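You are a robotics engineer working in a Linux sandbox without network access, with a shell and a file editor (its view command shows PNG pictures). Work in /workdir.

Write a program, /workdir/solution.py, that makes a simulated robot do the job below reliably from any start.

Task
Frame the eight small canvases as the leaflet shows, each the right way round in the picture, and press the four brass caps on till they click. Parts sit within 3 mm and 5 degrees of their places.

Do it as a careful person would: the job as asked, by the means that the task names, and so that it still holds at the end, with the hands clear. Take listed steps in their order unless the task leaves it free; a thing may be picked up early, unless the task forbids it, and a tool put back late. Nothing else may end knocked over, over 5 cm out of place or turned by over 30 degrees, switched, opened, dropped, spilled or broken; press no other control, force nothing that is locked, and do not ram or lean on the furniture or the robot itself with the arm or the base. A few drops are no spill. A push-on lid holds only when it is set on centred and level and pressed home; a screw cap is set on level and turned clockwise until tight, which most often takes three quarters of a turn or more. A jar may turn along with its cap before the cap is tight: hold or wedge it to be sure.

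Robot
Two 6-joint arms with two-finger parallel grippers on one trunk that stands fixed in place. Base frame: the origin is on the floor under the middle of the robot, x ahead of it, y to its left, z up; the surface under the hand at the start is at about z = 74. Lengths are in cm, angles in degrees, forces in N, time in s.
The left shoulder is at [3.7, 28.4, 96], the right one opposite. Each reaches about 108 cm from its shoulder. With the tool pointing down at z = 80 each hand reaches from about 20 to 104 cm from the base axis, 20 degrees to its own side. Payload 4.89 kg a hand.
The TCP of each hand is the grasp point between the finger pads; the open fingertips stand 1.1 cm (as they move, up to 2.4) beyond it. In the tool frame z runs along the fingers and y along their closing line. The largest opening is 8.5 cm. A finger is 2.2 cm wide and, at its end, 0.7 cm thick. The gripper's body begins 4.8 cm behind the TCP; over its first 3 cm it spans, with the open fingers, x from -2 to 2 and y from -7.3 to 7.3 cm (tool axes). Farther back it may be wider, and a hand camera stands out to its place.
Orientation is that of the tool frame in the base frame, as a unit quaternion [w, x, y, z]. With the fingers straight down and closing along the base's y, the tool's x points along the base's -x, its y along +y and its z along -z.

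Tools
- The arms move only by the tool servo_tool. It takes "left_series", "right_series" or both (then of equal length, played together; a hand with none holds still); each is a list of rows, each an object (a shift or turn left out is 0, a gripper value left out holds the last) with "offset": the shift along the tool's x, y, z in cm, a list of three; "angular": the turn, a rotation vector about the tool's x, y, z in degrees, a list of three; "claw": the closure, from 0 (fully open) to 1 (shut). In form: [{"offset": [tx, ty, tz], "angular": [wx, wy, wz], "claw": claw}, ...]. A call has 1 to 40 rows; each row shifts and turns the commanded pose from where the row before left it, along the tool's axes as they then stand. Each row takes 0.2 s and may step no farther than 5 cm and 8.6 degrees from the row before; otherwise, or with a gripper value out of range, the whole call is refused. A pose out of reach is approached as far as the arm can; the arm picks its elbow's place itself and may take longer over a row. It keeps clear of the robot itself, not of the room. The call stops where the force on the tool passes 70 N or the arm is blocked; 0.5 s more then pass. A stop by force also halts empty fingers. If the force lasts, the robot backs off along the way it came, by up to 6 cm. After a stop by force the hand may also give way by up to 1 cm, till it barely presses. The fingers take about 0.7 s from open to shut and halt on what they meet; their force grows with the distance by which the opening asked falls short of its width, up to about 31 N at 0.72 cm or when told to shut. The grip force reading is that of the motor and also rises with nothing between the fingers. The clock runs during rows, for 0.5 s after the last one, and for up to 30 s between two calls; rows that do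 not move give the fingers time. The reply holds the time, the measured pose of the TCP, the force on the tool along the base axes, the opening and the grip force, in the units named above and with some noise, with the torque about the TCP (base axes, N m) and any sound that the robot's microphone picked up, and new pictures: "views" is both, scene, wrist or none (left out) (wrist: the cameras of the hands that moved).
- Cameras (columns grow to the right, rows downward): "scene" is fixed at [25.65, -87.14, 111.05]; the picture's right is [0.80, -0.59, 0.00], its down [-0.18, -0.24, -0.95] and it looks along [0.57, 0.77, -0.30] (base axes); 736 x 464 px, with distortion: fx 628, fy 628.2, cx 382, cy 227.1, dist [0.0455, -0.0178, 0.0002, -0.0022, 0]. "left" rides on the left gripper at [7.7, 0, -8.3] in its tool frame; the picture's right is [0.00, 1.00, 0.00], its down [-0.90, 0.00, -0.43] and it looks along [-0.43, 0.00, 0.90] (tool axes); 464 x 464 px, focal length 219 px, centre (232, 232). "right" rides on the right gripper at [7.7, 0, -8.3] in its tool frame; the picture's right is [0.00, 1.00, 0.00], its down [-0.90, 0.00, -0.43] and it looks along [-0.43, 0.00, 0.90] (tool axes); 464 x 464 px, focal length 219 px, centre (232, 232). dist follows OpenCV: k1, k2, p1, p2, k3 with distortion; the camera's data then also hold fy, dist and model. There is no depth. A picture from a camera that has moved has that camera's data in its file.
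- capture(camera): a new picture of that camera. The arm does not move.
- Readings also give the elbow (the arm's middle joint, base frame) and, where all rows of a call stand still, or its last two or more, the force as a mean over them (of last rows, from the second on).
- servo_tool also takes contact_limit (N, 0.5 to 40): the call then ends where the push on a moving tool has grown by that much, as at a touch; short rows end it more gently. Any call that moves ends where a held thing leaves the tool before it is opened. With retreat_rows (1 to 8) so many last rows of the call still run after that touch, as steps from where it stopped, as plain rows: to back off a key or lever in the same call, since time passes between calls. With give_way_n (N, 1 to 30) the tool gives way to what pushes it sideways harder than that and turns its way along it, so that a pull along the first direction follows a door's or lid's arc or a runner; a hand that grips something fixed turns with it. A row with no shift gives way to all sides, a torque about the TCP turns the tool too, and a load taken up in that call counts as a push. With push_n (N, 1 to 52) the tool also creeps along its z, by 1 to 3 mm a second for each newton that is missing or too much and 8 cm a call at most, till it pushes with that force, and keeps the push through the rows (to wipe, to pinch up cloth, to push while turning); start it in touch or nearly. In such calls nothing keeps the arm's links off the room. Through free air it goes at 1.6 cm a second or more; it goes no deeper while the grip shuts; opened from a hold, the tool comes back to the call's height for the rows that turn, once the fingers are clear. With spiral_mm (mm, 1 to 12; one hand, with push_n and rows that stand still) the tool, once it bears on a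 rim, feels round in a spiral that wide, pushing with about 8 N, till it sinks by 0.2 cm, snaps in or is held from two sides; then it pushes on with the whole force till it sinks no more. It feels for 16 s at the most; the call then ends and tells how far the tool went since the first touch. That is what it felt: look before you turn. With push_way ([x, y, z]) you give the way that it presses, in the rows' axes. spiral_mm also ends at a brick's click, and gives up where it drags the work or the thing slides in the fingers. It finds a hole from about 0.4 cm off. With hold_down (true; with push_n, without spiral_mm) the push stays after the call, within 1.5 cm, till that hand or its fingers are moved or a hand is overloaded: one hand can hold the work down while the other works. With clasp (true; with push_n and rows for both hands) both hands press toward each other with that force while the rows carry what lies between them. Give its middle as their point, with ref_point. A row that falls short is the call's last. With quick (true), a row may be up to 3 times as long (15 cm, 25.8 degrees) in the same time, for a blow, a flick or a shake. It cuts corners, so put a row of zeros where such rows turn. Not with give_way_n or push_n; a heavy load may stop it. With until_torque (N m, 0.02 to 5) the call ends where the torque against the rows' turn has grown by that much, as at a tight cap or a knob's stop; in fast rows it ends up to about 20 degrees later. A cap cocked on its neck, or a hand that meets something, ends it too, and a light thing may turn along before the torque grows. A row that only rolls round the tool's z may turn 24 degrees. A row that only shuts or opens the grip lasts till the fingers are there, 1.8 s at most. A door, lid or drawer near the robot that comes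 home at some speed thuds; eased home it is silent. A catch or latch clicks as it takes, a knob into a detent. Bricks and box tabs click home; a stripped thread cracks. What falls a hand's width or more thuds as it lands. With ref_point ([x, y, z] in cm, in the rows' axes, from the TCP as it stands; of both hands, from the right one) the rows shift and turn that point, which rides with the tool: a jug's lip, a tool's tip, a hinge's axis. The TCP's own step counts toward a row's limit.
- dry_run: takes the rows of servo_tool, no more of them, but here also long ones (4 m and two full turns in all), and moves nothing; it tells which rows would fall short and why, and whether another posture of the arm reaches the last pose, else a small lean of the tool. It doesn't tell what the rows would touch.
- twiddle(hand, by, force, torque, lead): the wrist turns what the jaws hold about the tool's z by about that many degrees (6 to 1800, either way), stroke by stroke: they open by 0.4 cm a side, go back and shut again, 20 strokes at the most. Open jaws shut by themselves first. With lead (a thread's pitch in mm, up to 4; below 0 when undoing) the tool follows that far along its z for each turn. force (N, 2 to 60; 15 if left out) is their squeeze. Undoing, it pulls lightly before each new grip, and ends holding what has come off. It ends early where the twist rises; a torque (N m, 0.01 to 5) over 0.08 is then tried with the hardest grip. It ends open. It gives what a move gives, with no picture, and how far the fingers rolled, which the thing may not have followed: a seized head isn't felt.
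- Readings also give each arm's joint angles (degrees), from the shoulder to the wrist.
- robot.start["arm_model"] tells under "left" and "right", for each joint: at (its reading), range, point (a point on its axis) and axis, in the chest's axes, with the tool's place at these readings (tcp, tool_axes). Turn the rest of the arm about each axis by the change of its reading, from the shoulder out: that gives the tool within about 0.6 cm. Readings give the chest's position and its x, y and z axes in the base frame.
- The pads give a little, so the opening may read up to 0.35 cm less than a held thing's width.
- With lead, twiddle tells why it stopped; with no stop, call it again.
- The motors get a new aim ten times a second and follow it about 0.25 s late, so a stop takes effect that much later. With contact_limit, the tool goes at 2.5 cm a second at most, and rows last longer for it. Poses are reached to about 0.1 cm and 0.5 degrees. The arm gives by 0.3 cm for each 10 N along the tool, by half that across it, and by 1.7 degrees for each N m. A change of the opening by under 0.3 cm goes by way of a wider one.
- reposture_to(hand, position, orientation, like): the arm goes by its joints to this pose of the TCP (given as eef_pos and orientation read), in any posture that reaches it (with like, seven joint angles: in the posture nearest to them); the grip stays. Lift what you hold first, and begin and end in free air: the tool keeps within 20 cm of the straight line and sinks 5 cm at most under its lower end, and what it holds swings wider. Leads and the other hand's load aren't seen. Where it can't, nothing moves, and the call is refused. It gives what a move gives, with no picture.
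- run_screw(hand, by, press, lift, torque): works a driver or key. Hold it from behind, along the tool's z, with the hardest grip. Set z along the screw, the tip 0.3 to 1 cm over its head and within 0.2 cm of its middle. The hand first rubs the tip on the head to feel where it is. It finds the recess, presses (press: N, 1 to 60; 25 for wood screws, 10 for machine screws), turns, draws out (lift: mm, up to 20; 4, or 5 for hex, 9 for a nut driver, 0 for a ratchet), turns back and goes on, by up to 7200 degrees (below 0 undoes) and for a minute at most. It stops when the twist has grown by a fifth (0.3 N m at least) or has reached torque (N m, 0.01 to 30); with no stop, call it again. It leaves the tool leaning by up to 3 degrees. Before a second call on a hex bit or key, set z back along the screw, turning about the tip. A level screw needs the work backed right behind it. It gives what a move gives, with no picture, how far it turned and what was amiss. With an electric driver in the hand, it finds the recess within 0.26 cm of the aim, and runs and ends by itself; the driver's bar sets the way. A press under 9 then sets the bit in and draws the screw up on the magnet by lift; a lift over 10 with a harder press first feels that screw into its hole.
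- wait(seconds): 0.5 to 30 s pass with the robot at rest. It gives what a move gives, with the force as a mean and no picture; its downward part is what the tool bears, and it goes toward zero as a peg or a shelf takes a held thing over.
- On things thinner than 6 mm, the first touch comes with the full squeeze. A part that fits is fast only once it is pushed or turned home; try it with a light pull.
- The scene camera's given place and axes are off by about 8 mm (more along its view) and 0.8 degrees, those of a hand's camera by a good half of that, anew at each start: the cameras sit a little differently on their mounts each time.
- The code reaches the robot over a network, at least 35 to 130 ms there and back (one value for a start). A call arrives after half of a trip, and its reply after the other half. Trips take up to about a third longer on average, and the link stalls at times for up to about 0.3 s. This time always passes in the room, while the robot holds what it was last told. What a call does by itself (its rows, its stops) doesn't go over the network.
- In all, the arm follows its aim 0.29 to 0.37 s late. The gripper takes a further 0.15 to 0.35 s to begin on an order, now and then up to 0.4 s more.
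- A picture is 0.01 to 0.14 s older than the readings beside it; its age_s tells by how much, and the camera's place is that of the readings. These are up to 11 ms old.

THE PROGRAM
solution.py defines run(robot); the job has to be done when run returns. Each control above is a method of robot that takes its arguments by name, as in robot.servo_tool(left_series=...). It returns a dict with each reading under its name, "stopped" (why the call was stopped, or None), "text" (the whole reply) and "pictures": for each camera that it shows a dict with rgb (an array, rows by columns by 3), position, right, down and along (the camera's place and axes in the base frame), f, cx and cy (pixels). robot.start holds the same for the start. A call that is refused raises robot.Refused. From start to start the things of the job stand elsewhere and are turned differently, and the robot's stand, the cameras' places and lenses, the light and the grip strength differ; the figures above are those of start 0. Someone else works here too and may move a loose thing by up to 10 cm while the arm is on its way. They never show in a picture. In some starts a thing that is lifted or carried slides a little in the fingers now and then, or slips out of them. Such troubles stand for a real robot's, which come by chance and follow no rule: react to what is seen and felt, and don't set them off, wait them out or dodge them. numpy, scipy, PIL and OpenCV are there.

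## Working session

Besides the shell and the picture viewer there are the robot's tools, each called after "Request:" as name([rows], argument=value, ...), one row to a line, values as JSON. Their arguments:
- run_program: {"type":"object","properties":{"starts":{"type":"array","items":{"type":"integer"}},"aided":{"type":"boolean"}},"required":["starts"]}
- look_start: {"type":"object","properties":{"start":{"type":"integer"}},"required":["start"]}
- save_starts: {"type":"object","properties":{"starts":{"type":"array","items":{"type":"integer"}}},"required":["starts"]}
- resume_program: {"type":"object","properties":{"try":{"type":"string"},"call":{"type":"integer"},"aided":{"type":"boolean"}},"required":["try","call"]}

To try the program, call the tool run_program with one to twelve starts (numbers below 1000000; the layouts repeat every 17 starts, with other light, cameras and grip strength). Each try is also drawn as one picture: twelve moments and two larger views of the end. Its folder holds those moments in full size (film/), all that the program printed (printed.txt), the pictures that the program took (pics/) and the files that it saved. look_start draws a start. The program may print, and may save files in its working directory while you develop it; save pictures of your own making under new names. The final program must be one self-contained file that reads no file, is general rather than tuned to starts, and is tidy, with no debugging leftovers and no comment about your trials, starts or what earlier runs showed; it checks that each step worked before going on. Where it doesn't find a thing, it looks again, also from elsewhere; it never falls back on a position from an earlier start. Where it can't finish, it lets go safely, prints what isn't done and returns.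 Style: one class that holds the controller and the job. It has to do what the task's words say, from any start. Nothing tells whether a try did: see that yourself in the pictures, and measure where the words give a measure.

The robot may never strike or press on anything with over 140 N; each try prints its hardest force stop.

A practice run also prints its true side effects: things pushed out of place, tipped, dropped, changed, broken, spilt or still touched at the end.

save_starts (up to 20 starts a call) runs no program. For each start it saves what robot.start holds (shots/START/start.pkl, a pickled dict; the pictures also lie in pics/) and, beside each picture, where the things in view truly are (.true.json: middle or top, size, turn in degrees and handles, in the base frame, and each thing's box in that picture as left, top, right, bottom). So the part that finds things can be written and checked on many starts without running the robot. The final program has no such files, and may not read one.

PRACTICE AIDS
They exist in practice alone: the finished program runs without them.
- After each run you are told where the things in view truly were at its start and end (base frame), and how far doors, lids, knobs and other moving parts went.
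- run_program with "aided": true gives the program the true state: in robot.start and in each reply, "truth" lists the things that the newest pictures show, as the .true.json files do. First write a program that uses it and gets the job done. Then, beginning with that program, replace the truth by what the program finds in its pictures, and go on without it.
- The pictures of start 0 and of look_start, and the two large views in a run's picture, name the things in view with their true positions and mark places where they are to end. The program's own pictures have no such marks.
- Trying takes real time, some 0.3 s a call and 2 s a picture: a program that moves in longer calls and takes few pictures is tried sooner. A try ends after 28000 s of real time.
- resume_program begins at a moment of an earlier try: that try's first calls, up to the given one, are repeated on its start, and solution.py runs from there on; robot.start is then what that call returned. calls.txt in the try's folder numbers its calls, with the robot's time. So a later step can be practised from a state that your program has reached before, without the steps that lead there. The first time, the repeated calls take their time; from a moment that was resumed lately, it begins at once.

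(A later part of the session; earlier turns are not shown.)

View /workdir/v/a.png

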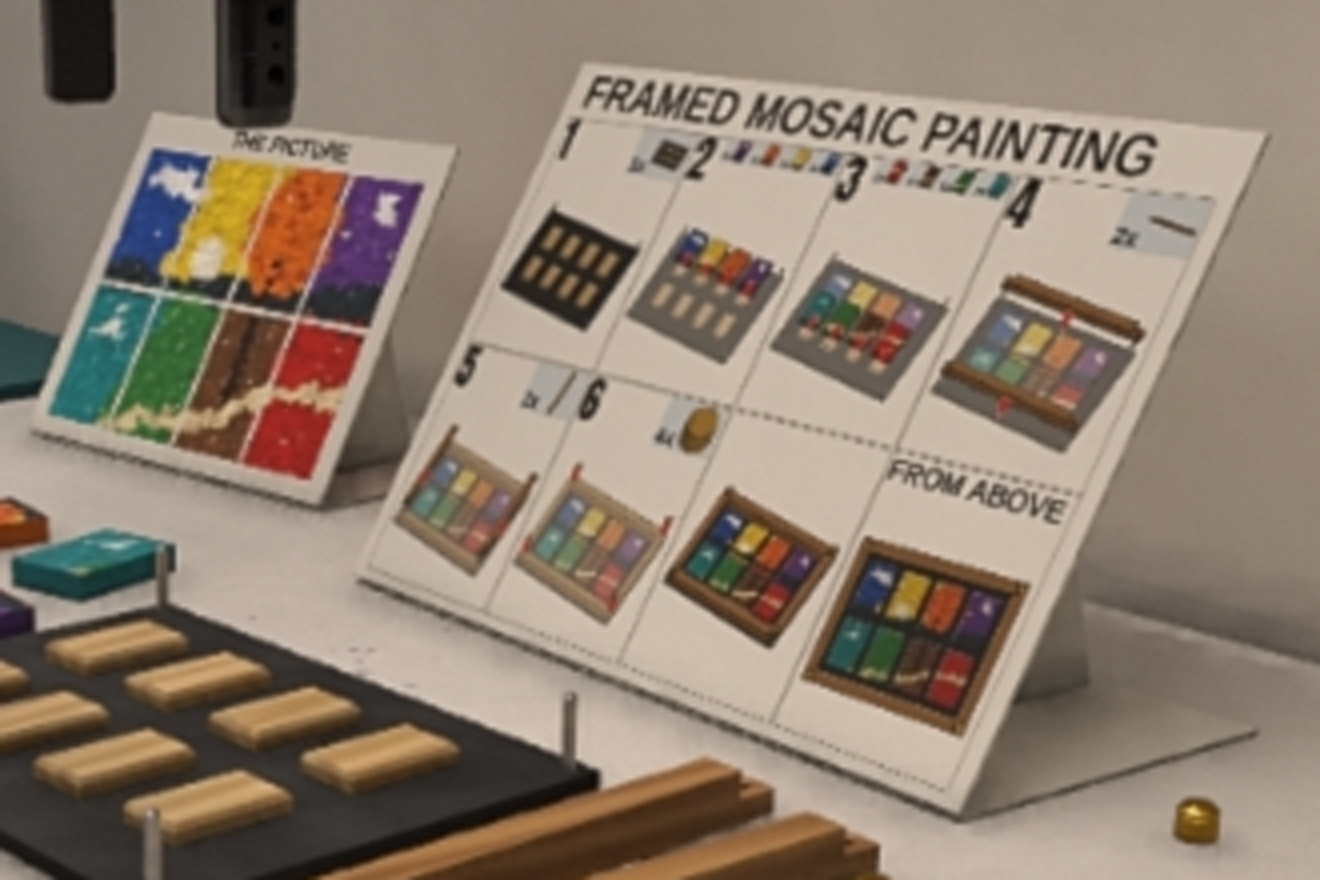

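View /workdir/v/b.png

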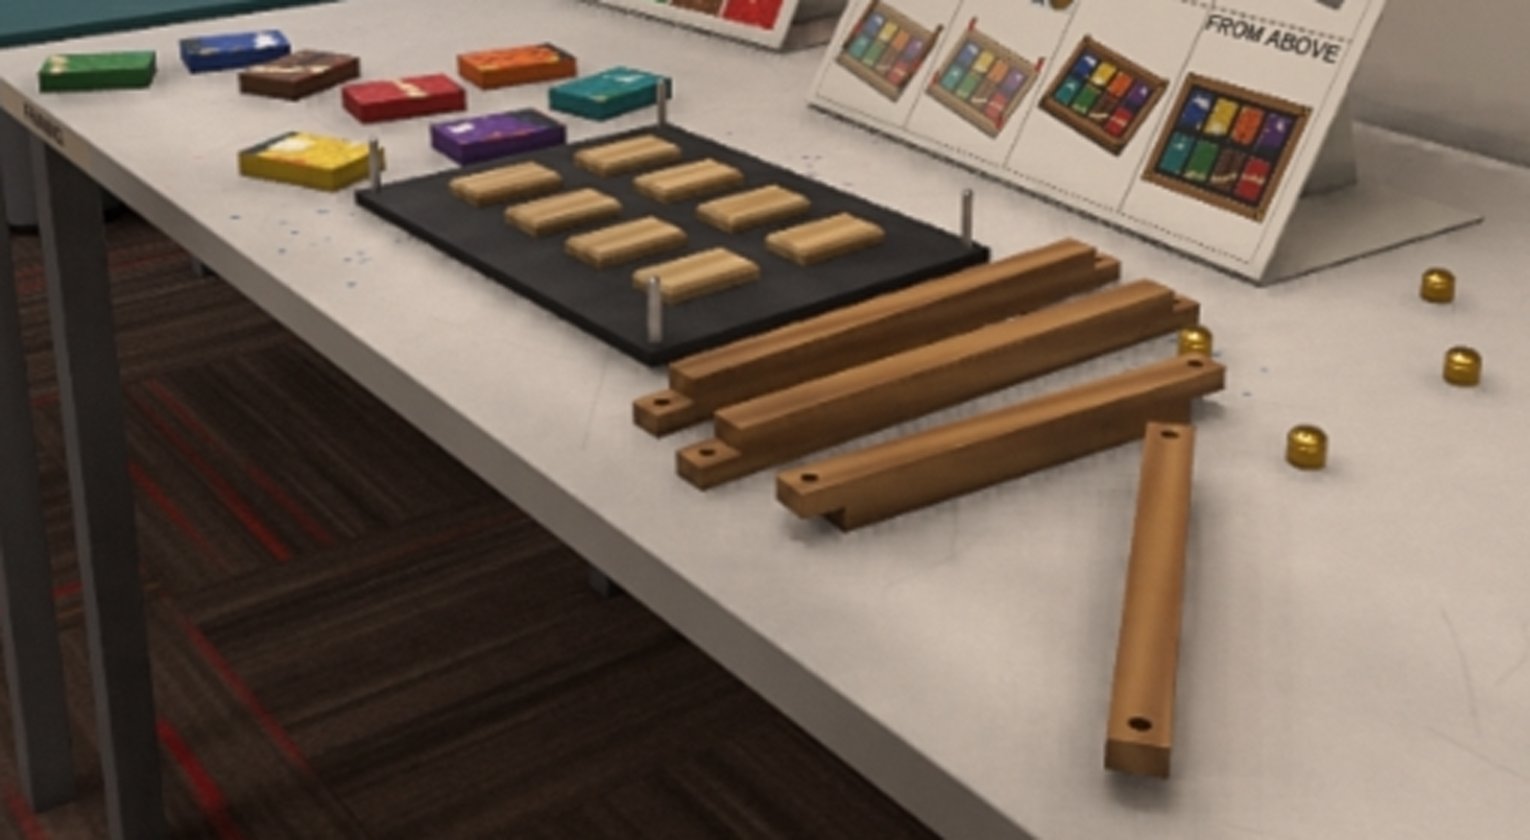

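View /workdir/v/s0.png

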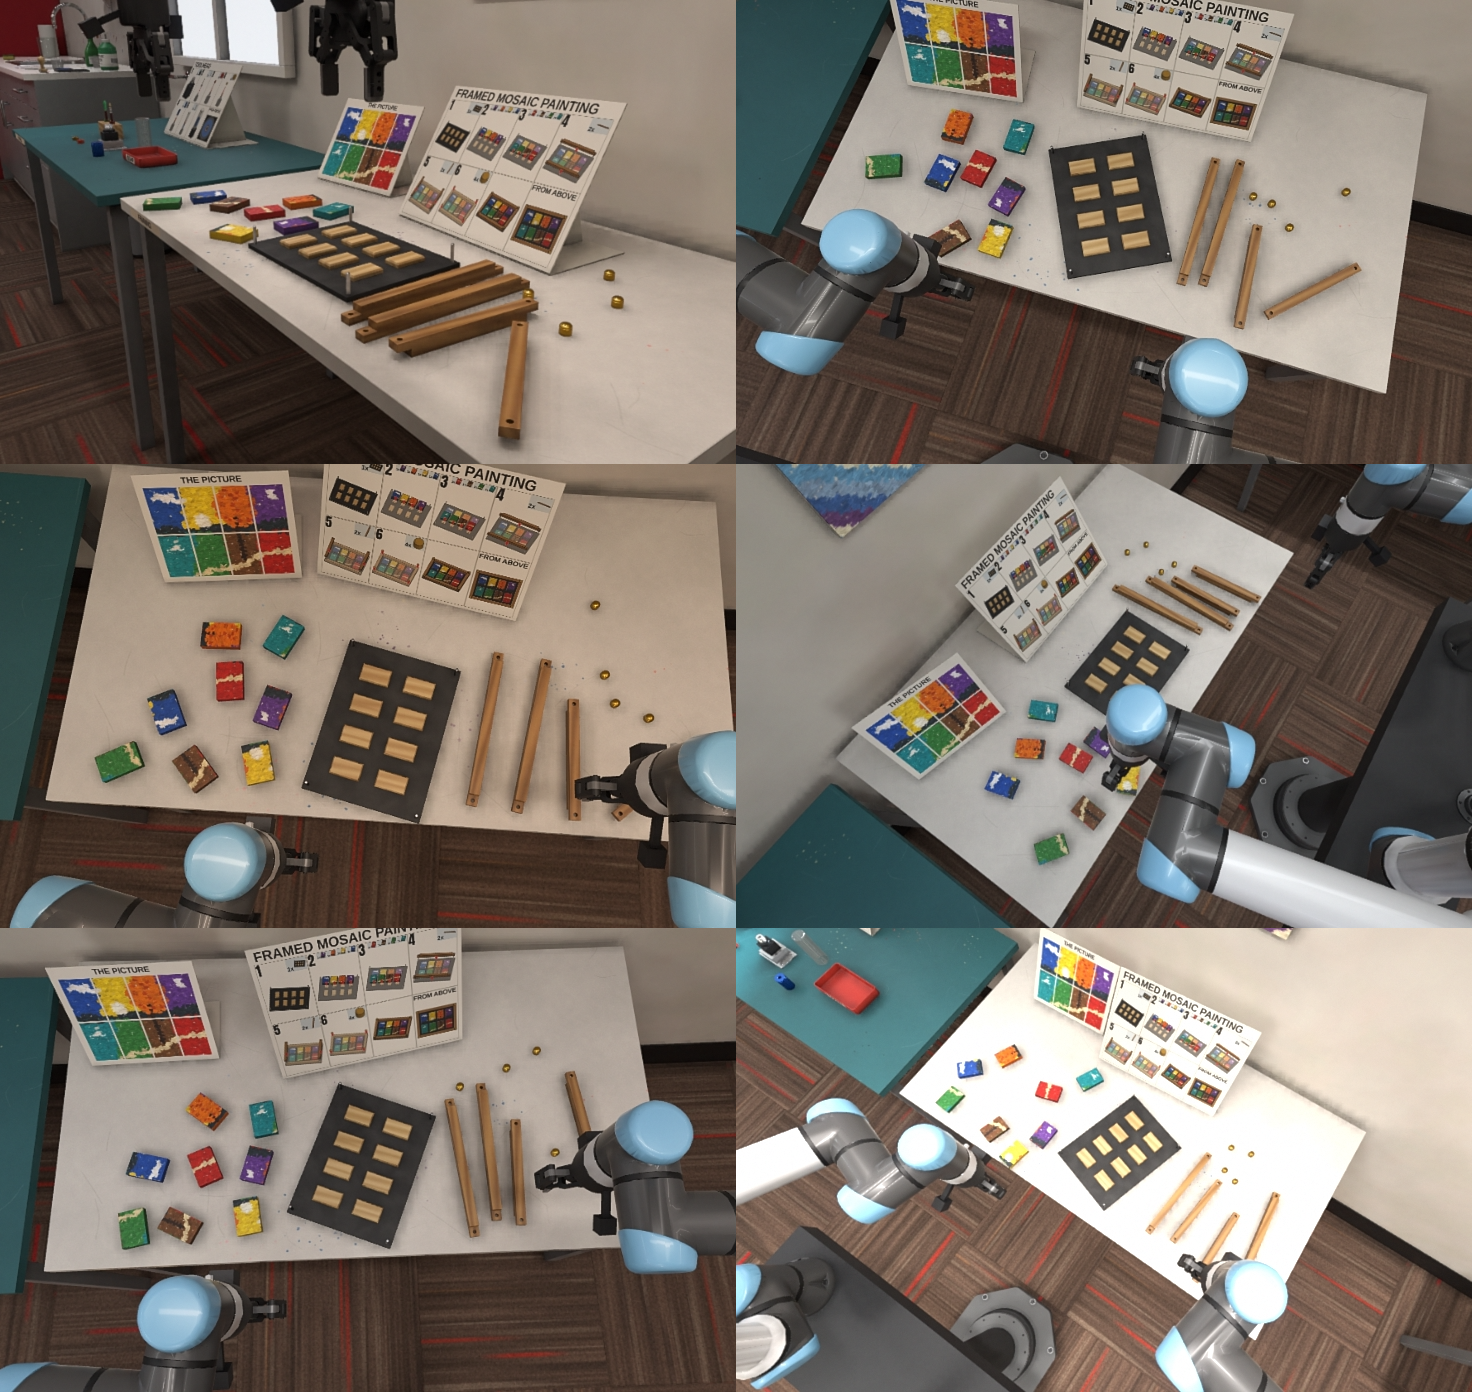

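View /workdir/v/s6.png

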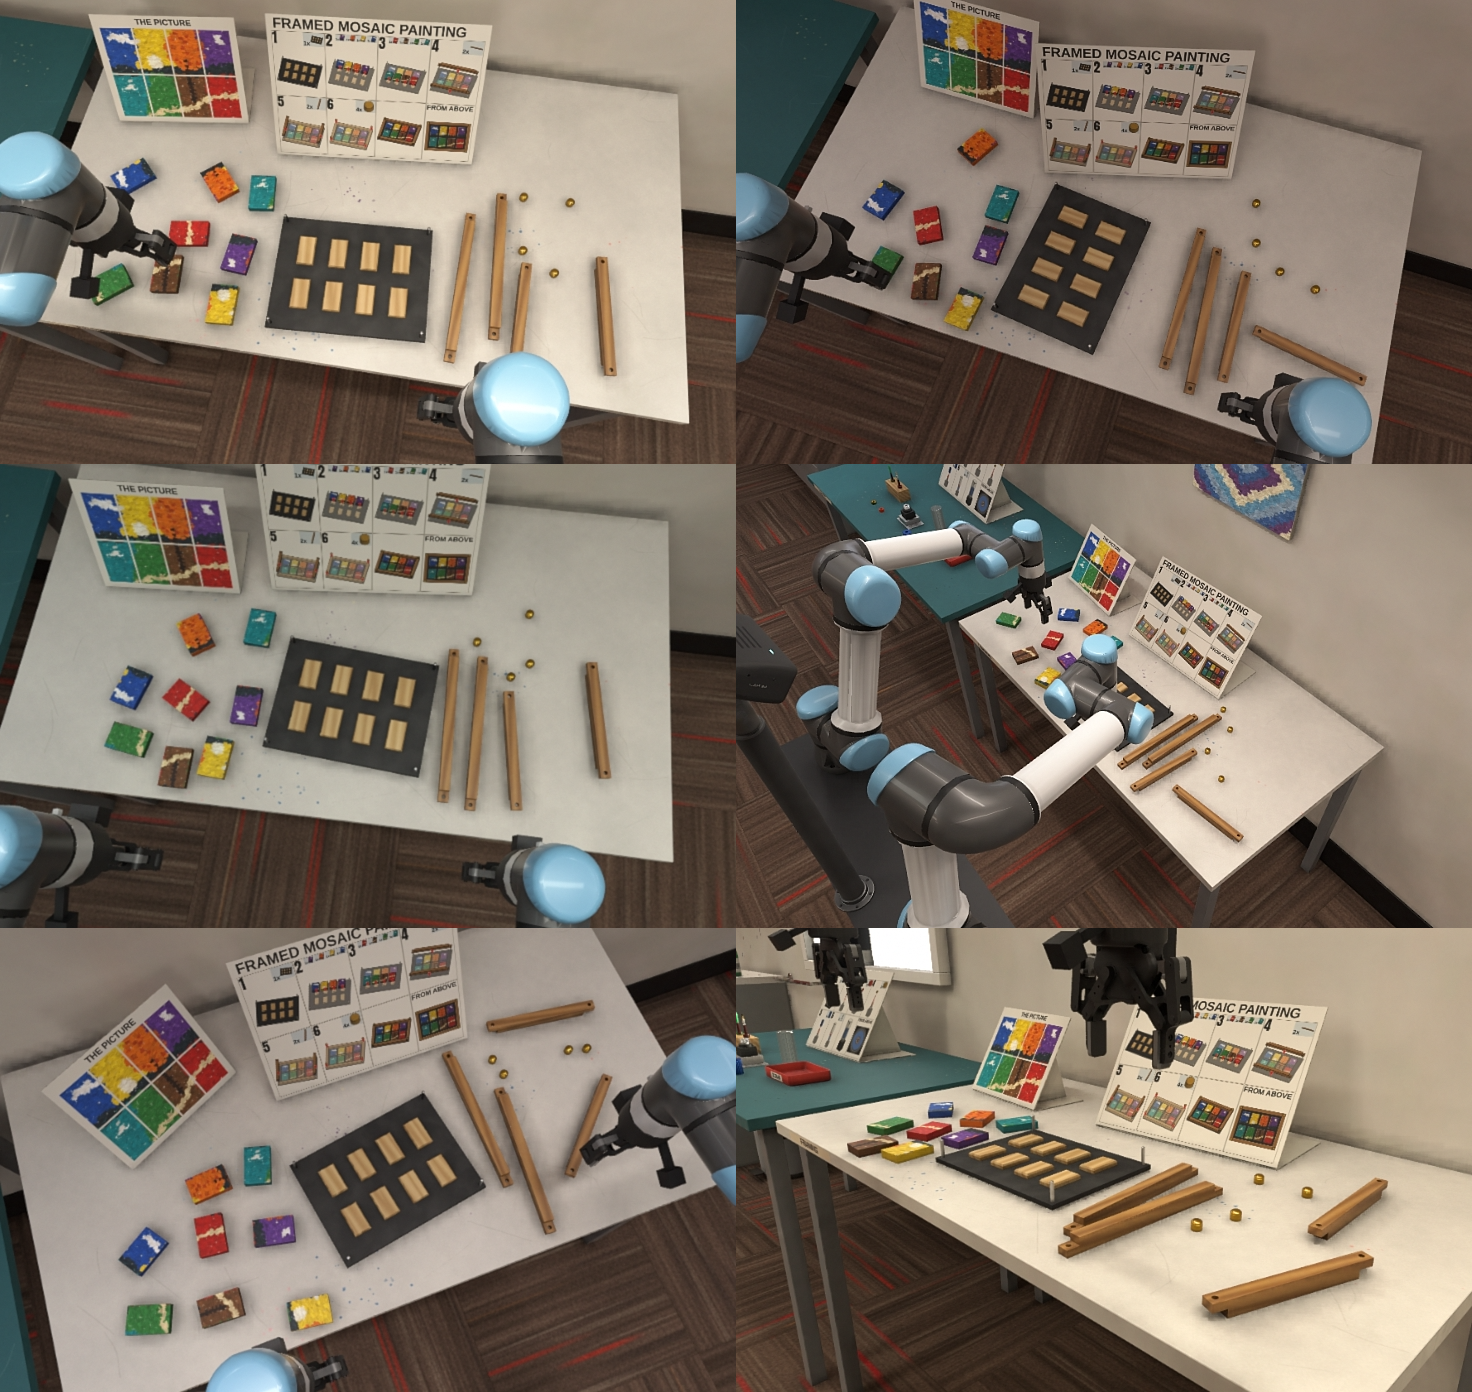

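View /workdir/v/s12.png

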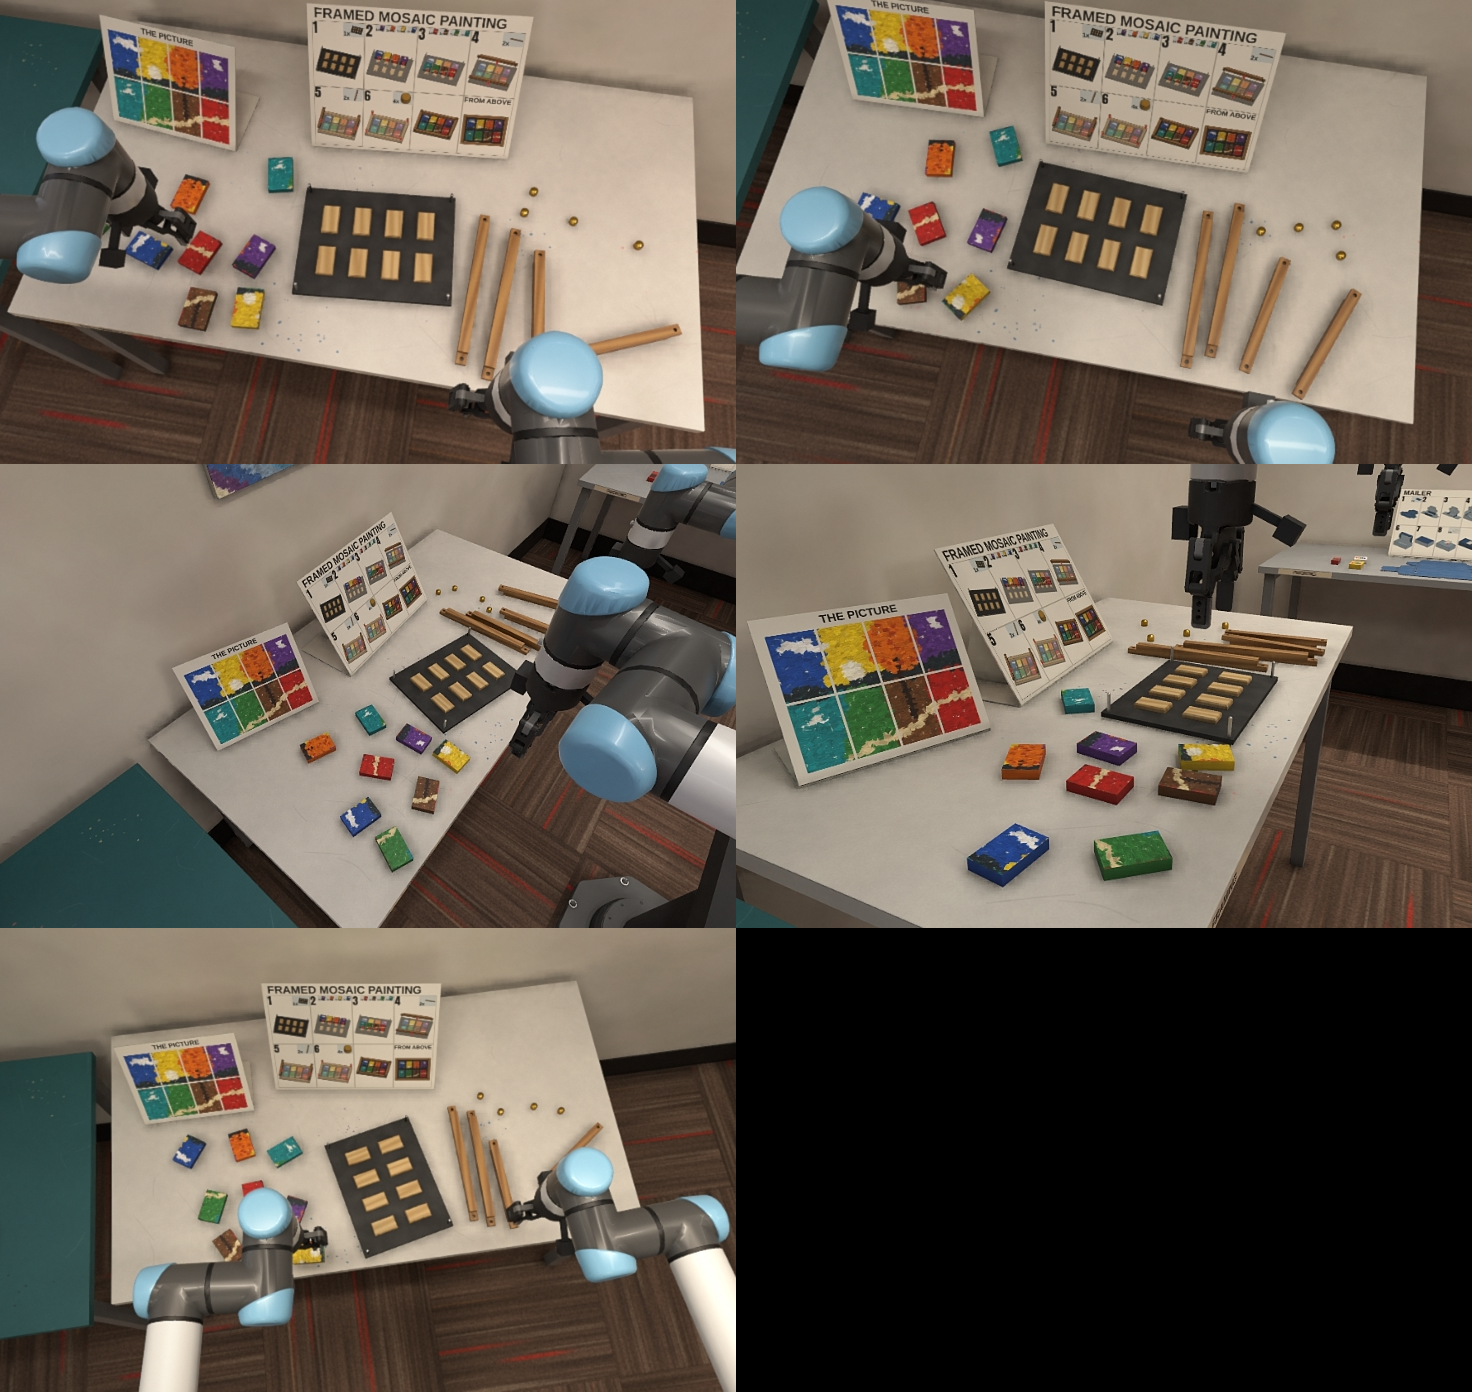

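```bash
cd /workdir; python3 -c "
import pickle,json,glob
for i in range(17):
    d=pickle.load(open(f'shots/{i}/start.pkl','rb'))
    th={}
    for c in ('scene','left','right'):
        for t in json.load(open(f'shots/{i}/pics/000_{c}.true.json'))['things']:
            th[(t['name'],tuple(t['centre']))]=t
    print(i,d['left_eef_pos'],d['left_orientation'],d['right_eef_pos'],d['right_orientation'],d['chest position'],d['pictures']['left']['f'],d['pictures']['right']['f'],d['pictures']['left']['rgb'].shape,d['pictures']['scene']['rgb'].shape, 'dist' in d['pictures']['left'])
    print('   ','; '.join(f\"{k[0].split()[0][:5]} {k[1][0]:.0f},{k[1][1]:.0f},{t['yaw']:.0f}\" for k,t in sorted(th.items())), set(t['foot_top_z'][0] for t in th.values()))
"
```

```text
0 [57.52, 19.62, 102.04] [0.0, 0.0, 1.0, 0.0] [66.54, -25.02, 105.27] [0.0, 0.0, 1.0, 0.0] [0.01, 0.0, 96.0] 218.8 218.8 (464, 464, 3) (464, 736, 3) False
    backi 81,-2,-88; blue 77,50,-102; brown 78,41,-63; corne 88,-42,-53; corne 93,-32,-74; corne 109,-34,73; green 66,51,-116; long 81,-28,-1; long 82,-22,2; orang 92,34,83; purpl 82,19,86; red 81,31,-99; short 73,-47,-141; short 78,-35,-5; teal 94,23,-74; yello 70,21,-154 {74.0}
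1 [53.69, 16.11, 101.13] [0.0, 0.0, 1.0, 0.0] [49.93, -25.47, 105.49] [0.0, 0.0, 1.0, 0.0] [-0.01, 0.02, 96.0] 218.8 218.8 (464, 464, 3) (464, 736, 3) False
    backi 84,-4,-154; blue 81,34,-95; brown 67,27,49; corne 90,-44,52; corne 95,-40,-7; corne 95,-35,-80; green 79,48,-159; long 86,-25,-1; long 88,-30,-3; orang 93,35,-88; purpl 80,18,78; red 84,27,-97; short 77,-38,2; short 77,-52,-47; teal 94,21,-89; yello 70,18,87 {74.0}
2 [53.08, 18.04, 99.85] [0.0, 0.0, 1.0, 0.0] [65.01, -30.82, 105.2] [0.0, 0.0, 1.0, 0.0] [0.0, -0.02, 95.99] 218.8 218.8 (464, 464, 3) (464, 736, 3) False
    backi 79,3,-13; blue 79,45,116; brown 68,38,-48; corne 84,-48,70; corne 87,-42,-160; corne 92,-40,115; green 69,52,28; long 80,-26,-10; long 80,-17,-9; orang 95,37,-178; purpl 81,25,75; red 86,34,-82; short 72,-50,-48; short 75,-34,0; teal 96,24,-116; yello 70,26,106 {74.0}
3 [65.04, 42.66, 108.17] [0.0, 0.0, 1.0, 0.0] [53.53, -16.63, 108.08] [0.0, 0.0, 1.0, 0.0] [-0.01, -0.01, 95.97] 218.8 218.8 (464, 464, 3) (464, 736, 3) False
    backi 83,15,-92; blue 92,61,-75; brown 69,54,85; corne 91,-24,-109; corne 93,-19,-88; corne 106,-19,-104; green 72,66,-36; long 80,-14,-1; long 87,-7,3; orang 92,49,-60; purpl 77,37,88; red 80,44,-85; short 73,-26,3; short 76,-18,1; teal 95,39,116; yello 65,41,-155 {74.0}
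4 [50.99, 23.29, 103.66] [0.0, 0.0, 1.0, 0.0] [68.79, -30.08, 102.77] [0.0, 0.0, 1.0, 0.0] [-0.0, 0.02, 96.0] 218.8 218.8 (464, 464, 3) (464, 736, 3) False
    backi 81,5,-22; blue 82,50,166; brown 69,43,-27; corne 82,-37,62; corne 98,-18,-50; corne 102,-28,111; green 69,52,101; long 80,-17,6; long 83,-23,1; orang 94,39,-38; purpl 81,28,75; red 81,38,-67; short 78,-28,-3; short 88,-44,-173; teal 92,26,-80; yello 70,29,99 {74.0}
5 [54.36, 13.6, 100.06] [0.0, 0.0, 1.0, 0.0] [64.07, -39.73, 107.88] [0.0, 0.0, 1.0, 0.0] [-0.02, 0.0, 95.99] 218.8 218.8 (464, 464, 3) (464, 736, 3) False
    backi 84,-4,-17; blue 80,52,46; brown 68,32,73; corne 96,-39,-122; corne 97,-35,-68; corne 105,-33,104; green 68,50,87; long 84,-27,-5; long 85,-53,-174; orang 91,44,65; purpl 75,18,-92; red 88,25,17; short 76,-44,-1; short 82,-34,-6; teal 99,17,-116; yello 65,22,-99 {74.0}
6 [68.13, 30.29, 104.19] [0.0, 0.0, 1.0, 0.0] [51.89, -21.2, 108.81] [0.0, 0.0, 1.0, 0.0] [0.01, 0.0, 96.0] 218.8 218.8 (464, 464, 3) (464, 736, 3) False
    backi 78,1,93; blue 93,50,44; brown 73,37,97; corne 86,-39,-66; corne 89,-33,-111; corne 102,-42,-122; green 70,47,-140; long 80,-21,-2; long 86,-28,2; orang 95,32,132; purpl 80,24,86; red 82,35,-171; short 75,-33,-2; short 78,-49,5; teal 94,22,-82; yello 69,24,94 {74.0}
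7 [63.22, 38.67, 106.61] [0.0, 0.0, 1.0, 0.0] [61.92, -26.81, 103.77] [0.0, 0.0, 1.0, 0.0] [0.0, -0.0, 96.01] 218.8 218.8 (464, 464, 3) (464, 736, 3) False
    backi 82,12,174; blue 84,56,78; brown 70,40,107; corne 93,-38,131; corne 95,-30,-153; corne 99,-24,-106; green 70,50,-96; long 80,-17,4; long 83,-12,1; orang 102,42,-116; purpl 81,30,91; red 81,45,122; short 79,-39,-98; short 80,-24,2; teal 91,32,-89; yello 67,30,86 {74.0}
8 [50.95, 23.39, 106.73] [0.0, 0.0, 1.0, 0.0] [54.23, -30.28, 98.05] [0.0, 0.0, 1.0, 0.0] [0.02, -0.0, 96.01] 218.8 218.8 (464, 464, 3) (464, 736, 3) False
    backi 83,-2,-94; blue 82,42,75; brown 67,30,91; corne 96,-37,0; corne 100,-26,-89; corne 107,-36,-180; green 71,40,-9; long 81,-27,0; long 82,-22,1; orang 94,32,-55; purpl 81,18,90; red 80,30,150; short 78,-34,7; short 86,-50,8; teal 97,19,-93; yello 70,22,86 {74.0}
9 [69.74, 38.59, 100.52] [0.0, 0.0, 1.0, 0.0] [54.46, -13.27, 103.94] [0.0, 0.0, 1.0, 0.0] [0.0, -0.0, 96.01] 218.8 218.8 (464, 464, 3) (464, 736, 3) False
    backi 80,14,-88; blue 94,58,46; brown 70,49,78; corne 86,-28,14; corne 90,-19,-64; corne 105,-10,-158; green 75,68,31; long 81,-7,1; long 87,-11,0; orang 97,46,100; purpl 79,37,-5; red 81,50,-59; short 74,-34,-83; short 75,-16,-3; teal 96,35,-82; yello 70,36,-73 {74.0}
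10 [53.94, 33.38, 105.47] [0.0, 0.0, 1.0, 0.0] [69.42, -23.94, 98.89] [0.0, 0.0, 1.0, 0.0] [0.01, -0.0, 96.0] 218.8 218.8 (464, 464, 3) (464, 736, 3) False
    backi 85,9,100; blue 87,56,-146; brown 72,46,-3; corne 96,-40,97; corne 97,-22,-98; corne 101,-21,-160; green 75,58,-18; long 79,-18,-5; long 90,-12,1; orang 95,42,5; purpl 82,32,168; red 86,44,-96; short 80,-32,135; short 106,-34,82; teal 96,32,-106; yello 66,31,172 {74.0}
11 [65.15, 35.3, 101.5] [0.0, 0.0, 1.0, 0.0] [65.87, -31.09, 101.66] [0.0, 0.0, 1.0, 0.0] [0.0, 0.01, 96.02] 218.8 218.8 (464, 464, 3) (464, 736, 3) False
    backi 84,7,-88; blue 89,50,-34; brown 67,36,88; corne 83,-28,-11; corne 90,-30,-59; corne 104,-24,-81; green 75,46,-76; long 81,-21,-4; long 85,-15,5; orang 91,38,-54; purpl 82,28,98; red 79,37,-71; short 78,-46,-19; short 103,-41,3; teal 95,29,-107; yello 70,29,95 {74.0}
12 [71.87, 35.74, 100.06] [0.0, 0.0, 1.0, 0.0] [52.53, -19.47, 106.68] [0.0, 0.0, 1.0, 0.0] [0.01, -0.01, 95.99] 218.8 218.8 (464, 464, 3) (464, 736, 3) False
    backi 86,3,95; blue 77,47,-18; brown 67,34,88; corne 98,-35,24; corne 98,-25,92; corne 103,-27,-166; green 80,61,-25; long 79,-22,-5; long 80,-17,-3; orang 90,43,82; purpl 79,27,-110; red 78,37,-109; short 74,-44,113; short 78,-29,3; teal 98,26,-77; yello 69,25,95 {74.0}
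13 [66.25, 32.56, 99.89] [0.0, 0.0, 1.0, 0.0] [52.42, -19.82, 101.99] [0.0, 0.0, 1.0, 0.0] [0.01, 0.01, 95.99] 218.8 218.8 (464, 464, 3) (464, 736, 3) False
    backi 86,7,-93; blue 83,52,-9; brown 70,41,-73; corne 90,-40,-160; corne 92,-24,-103; corne 94,-31,27; green 72,52,-160; long 79,-13,0; long 81,-18,-3; orang 96,42,99; purpl 82,29,79; red 82,41,-57; short 72,-38,-23; short 76,-26,-13; teal 101,30,-63; yello 69,30,-123 {74.0}
14 [55.17, 22.78, 107.19] [0.0, -0.001, 1.0, 0.0] [57.9, -31.26, 99.15] [0.0, 0.0, 1.0, 0.0] [-0.01, -0.0, 96.0] 218.8 218.8 (464, 464, 3) (464, 736, 3) False
    backi 82,-6,-104; blue 77,42,-14; brown 69,29,-155; corne 90,-38,-86; corne 95,-41,-88; corne 109,-35,122; green 67,43,67; long 80,-32,-1; long 87,-28,0; orang 97,35,159; purpl 80,18,95; red 82,30,-62; short 75,-40,5; short 82,-51,-168; teal 92,20,-110; yello 70,16,86 {74.0}
15 [70.4, 22.13, 98.03] [0.0, 0.0, 1.0, 0.0] [55.63, -25.14, 103.92] [0.0, 0.0, 1.0, 0.0] [-0.02, -0.02, 95.99] 218.8 218.8 (464, 464, 3) (464, 736, 3) False
    backi 81,-5,-90; blue 84,48,173; brown 71,26,98; corne 90,-53,142; corne 96,-42,29; corne 103,-34,122; green 72,42,131; long 80,-32,8; long 88,-25,3; orang 94,30,-154; purpl 86,21,84; red 82,31,-91; short 75,-39,-5; short 76,-44,6; teal 99,8,37; yello 72,17,116 {74.0}
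16 [61.09, 23.33, 108.6] [0.0, 0.0, 1.0, 0.0] [60.6, -24.9, 108.88] [0.0, 0.0, 1.0, 0.0] [0.0, 0.01, 95.99] 218.8 218.8 (464, 464, 3) (464, 736, 3) False
    backi 80,2,-168; blue 96,50,57; brown 70,42,-61; corne 94,-46,-66; corne 96,-30,-97; corne 101,-26,-119; green 81,45,70; long 82,-22,-1; long 84,-18,-179; orang 96,37,101; purpl 77,26,64; red 82,35,-85; short 77,-27,2; short 82,-46,-54; teal 93,26,-155; yello 66,23,-4 {74.0}
```

```bash
cd /workdir; cat > base.py <<'EOF'
import numpy as np, pickle, time, os
from scipy.spatial.transform import Rotation as Rot

def down(yaw, lean=0.0):
    """tool down; yaw 0: camera toward the robot. lean>0: tip goes away from camera side"""
    return Rot.from_euler('z', yaw, degrees=True).as_matrix() @ np.diag([-1.,1.,-1.]) @ Rot.from_euler('y', -lean, degrees=True).as_matrix()

class B:
    def __init__(s, robot):
        s.r=robot; s.last=robot.start; s.log=[]; s.shots=[]
    def pose(s,h):
        q=s.last[h+'_orientation']
        return np.array(s.last[h+'_eef_pos'],float), Rot.from_quat([q[1],q[2],q[3],q[0]]).as_matrix()
    def rows(s,p0,R0,p1,R1,step=4.5,turn=8.0):
        rv=Rot.from_matrix(R0.T@R1).as_rotvec()
        n=max(1,int(np.ceil(np.linalg.norm(p1-p0)/step)),int(np.ceil(np.degrees(np.linalg.norm(rv))/turn)))
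        out=[]
        for i in range(n):
            R=R0@Rot.from_rotvec(rv*i/n).as_matrix()
            out.append({'offset':(R.T@(p1-p0)/n).tolist(),'angular':np.degrees(rv/n).tolist()})
        return out
    def call(s,h,rows,**k):
        t=time.time()
        s.last=s.r.servo_tool(**{h+'_series':rows},**k)
        L=s.last
        print(f"[{L['t']:.1f}] {h} n={len(rows)} pos={L[h+'_eef_pos']} q={L[h+'_orientation']} F={L[h+'_wrist_force']} T={L[h+'_torque']} gap={L[h+'_finger_gap']} g={L[h+'_grip_force']} stop={L['stopped']} dt={time.time()-t:.1f}")
        extra=[l for l in L['text'].split('\n') if not l.startswith(('t:','left_','right_','chest'))]
        if extra: print('    ',extra)
        for c,p in (L.get('pictures') or {}).items(): s.keep(c,p,L)
        return L
    def keep(s,c,p,L):
        d=dict(p); d['cam']=c; d['truth']=L.get('truth')
        if c!='scene': d['tcp'],d['R']=s.pose(c); d['gap']=s.last[c+'_finger_gap']
        s.shots.append(d)
    def go(s,h,p,R=None,claw=None,step=4.5,hold=0,**k):
        p0,R0=s.pose(h)
        rows=s.rows(p0,R0,np.array(p,float),R0 if R is None else R,step)+[{} for _ in range(hold)]
        if claw is not None: rows[0]['claw']=claw
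        return s.call(h,rows,**k)
    def snap(s,c):
        L=s.r.capture(camera=c); s.keep(c,L['pictures'][c],L); return L
    def save(s,n='shots.pkl'):
        pickle.dump(s.shots,open(n,'wb'))
EOF
cat > solution.py <<'EOF'
import sys; sys.path.insert(0,'/workdir')
from base import *
def run(robot):
    b=B(robot)
    print(os.getcwd(), robot.start.get('truth'))
    print([m for m in dir(robot) if not m.startswith('_')])
    W=dict(views='wrist',hold=2)
    b.go('right',[70,-35,100],down(0),**W)
    b.go('left',[80,-2,92],down(0),**W)
    print(b.last['text']); print(b.last.keys())
    b.go('left',[80,0,82],down(0),**W)
    b.go('left',[73,10,81],down(0),**W)
    b.go('left',[76,5,88],down(90),**W)
    b.go('left',[76,5,88],down(-90),**W)
    b.go('left',[80,28,90],down(0,20),**W)
    b.go('left',[82,19,79],down(0),**W)
    b.go('left',[88,35,92],down(0,35),**W)
    b.go('left',[88,5,95],down(0,35),**W)
    b.go('left',[70,35,100],down(0),**W)
    b.go('right',[84,-28,90],down(0),**W)
    b.go('right',[70,-28,80],down(0),**W)
    b.go('right',[88,-40,80],down(0),**W)
    L=b.snap('right'); print(L['text'], L.keys())
    p,R=b.pose('right')
    rows=b.rows(p,R,np.array([109,-34,76.]),down(0),step=1)
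    L=robot.dry_run(right_series=rows); print(L)
    b.go('right',[88,-40,85],down(0),claw=1.0,**W)
    b.go('right',[88,-40,85],down(0),claw=0.5,**W)
    b.save()
EOF
```

```text
(no output)
```

Request:
run_program(starts=[0], aided=true)

```text
start 0: the program ran to its end; ended at 40 s after 18 calls; force stops 0; side effects: none; picture: runs/002_start0/film.png
truly, at the start (base frame, cm): backing board middle [81.3, -1.7, 76.2], turned -88.0 degrees; blue mini canvas middle [76.7, 50.5, 74.8], turned -102.0 degrees; yellow mini canvas middle [70.0, 21.1, 74.8], turned -154.0 degrees; orange mini canvas middle [92.0, 33.7, 74.8], turned 83.0 degrees; purple mini canvas middle [82.1, 18.7, 74.8], turned 86.0 degrees; teal mini canvas middle [93.6, 23.0, 74.8], turned -74.0 degrees; green mini canvas middle [66.3, 50.7, 74.8], turned -116.0 degrees; brown mini canvas middle [77.9, 41.0, 74.8], turned -63.0 degrees; red mini canvas middle [81.2, 30.7, 74.8], turned -99.0 degrees; long frame rail middle [82.0, -22.1, 75.2], turned 2.0 degrees; long frame rail middle [80.8, -28.0, 75.2], turned -1.0 degrees; short frame rail middle [77.5, -35.0, 75.2], turned -5.0 degrees; short frame rail middle [73.4, -46.7, 75.2], turned -141.0 degrees; corner cap middle [92.7, -31.9, 74.8], turned -74.0 degrees; corner cap middle [88.1, -42.2, 74.8], turned -53.0 degrees; corner cap middle [109.0, -34.3, 74.8], turned 73.0 degrees
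truly, at the end (base frame, cm): backing board middle [81.3, -1.7, 76.2], turned -88.0 degrees; blue mini canvas middle [76.7, 50.5, 74.8], turned -102.0 degrees; yellow mini canvas middle [70.0, 21.1, 74.8], turned -154.0 degrees; orange mini canvas middle [92.0, 33.7, 74.8], turned 83.0 degrees; purple mini canvas middle [82.1, 18.7, 74.8], turned 86.0 degrees; teal mini canvas middle [93.6, 23.0, 74.8], turned -74.0 degrees; green mini canvas middle [66.3, 50.7, 74.8], turned -116.0 degrees; brown mini canvas middle [77.9, 41.0, 74.8], turned -63.0 degrees; red mini canvas middle [81.2, 30.7, 74.8], turned -99.0 degrees; long frame rail middle [82.0, -22.1, 75.2], turned 2.0 degrees; long frame rail middle [80.8, -28.0, 75.2], turned -1.0 degrees; short frame rail middle [77.5, -35.0, 75.2], turned -5.0 degrees; short frame rail middle [73.4, -46.7, 75.2], turned -141.0 degrees; corner cap middle [92.7, -31.9, 74.8], turned -74.0 degrees; corner cap middle [88.1, -42.2, 74.8], turned -53.0 degrees; corner cap middle [109.0, -34.3, 74.8], turned 73.0 degrees
mini canvas', 'centre': [76.7, 50.5, 74.8], 'size': [5.1, 7.6, 1.6], 'yaw': -102.0, 'tilt': 0, 'foot_top_z': [74.0, 75.6]}, {'name': 'yellow mini canvas', 'centre': [70.0, 21.1, 74.8], 'size': [5.1, 7.6, 1.6], 'yaw': -154.0, 'tilt': 0, 'foot_top_z': [74.0, 75.6]}, {'name': 'orange mini canvas', 'centre': [92.0, 33.7, 74.8], 'size': [5.1, 7.6, 1.6], 'yaw': 83.0, 'tilt': 0, 'foot_top_z': [74.0, 75.6]}, {'name': 'purple mini canvas', 'centre': [82.1, 18.7, 74.8], 'size': [5.1, 7.6, 1.6], 'yaw': 86.0, 'tilt': 0, 'foot_top_z': [74.0, 75.6]}, {'name': 'teal mini canvas', 'centre': [93.6, 23.0, 74.8], 'size': [5.1, 7.6, 1.6], 'yaw': -74.0, 'tilt': 0, 'foot_top_z': [74.0, 75.6]}, {'name': 'green mini canvas', 'centre':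 [66.3, 50.7, 74.8], 'size': [5.1, 7.6, 1.6], 'yaw': -116.0, 'tilt': 0, 'foot_top_z': [74.0, 75.6]}, {'name': 'brown mini canvas', 'centre': [77.9, 41.0, 74.8], 'size': [5.1, 7.6, 1.6], 'yaw': -63.0, 'tilt': 0, 'foot_top_z': [74.0, 75.6]}, {'name': 'red mini canvas', 'centre': [81.2, 30.7, 74.8], 'size': [5.1, 7.6, 1.6], 'yaw': -99.0, 'tilt': 0, 'foot_top_z': [74.0, 75.6]}, {'name': 'long frame rail', 'centre': [82.0, -22.1, 75.2], 'size': [30.9, 2.0, 2.4], 'yaw': 2.0, 'tilt': 0, 'foot_top_z': [74.0, 76.4]}, {'name': 'long frame rail', 'centre': [80.8, -28.0, 75.2], 'size': [30.9, 2.0, 2.4], 'yaw': -1.0, 'tilt': 0, 'foot_top_z': [74.0, 76.4]}, {'name': 'short frame rail', 'centre': [77.5, -35.0, 75.2], 'size': [23.1, 2.0, 2.4], 'yaw': -5.0, 'tilt': 0, 'foot_top_z': [74.0, 76.4]}, {'name': 'short frame rail', 'centre': [73.4, -46.7, 75.2], 'size': [23.1, 2.0, 2.4], 'yaw': -141.0, 'tilt': 0, 'foot_top_z': [74.0, 76.4]}, {'name': 'corner cap', 'centre': [92.7, -31.9, 74.8], 'size': [1.7, 1.7, 1.6], 'yaw': -74.0, 'tilt': 0, 'foot_top_z': [74.0, 75.6]}, {'name': 'corner cap', 'centre': [88.1, -42.2, 74.8], 'size': [1.7, 1.7, 1.6], 'yaw': -53.0, 'tilt': 0, 'foot_top_z': [74.0, 75.6]}, {'name': 'corner cap', 'centre': [109.0, -34.3, 74.8], 'size': [1.7, 1.7, 1.6], 'yaw': 73.0, 'tilt': 0, 'foot_top_z': [74.0, 75.6]}], 'pictures': {}}
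[38.5] right n=4 pos=[87.98, -40.05, 85.04] q=[0.003, 0.0, 1.0, 0.0] F=[0.5, -0.4, 0.2] T=[0.01, 0.0, -0.02] gap=0.01 g=25.0 stop=None dt=2.0
     ["right joints allow a turn about the tool's z of: [180.0, -160.0]"]
[39.9] right n=3 pos=[88.04, -39.98, 84.96] q=[-0.003, 0.0, 1.0, 0.0] F=[0.5, -0.2, -0.4] T=[0.0, 0.01, 0.02] gap=4.31 g=0.1 stop=None dt=1.6
     ["right joints allow a turn about the tool's z of: [180.0, -160.0]"]
```

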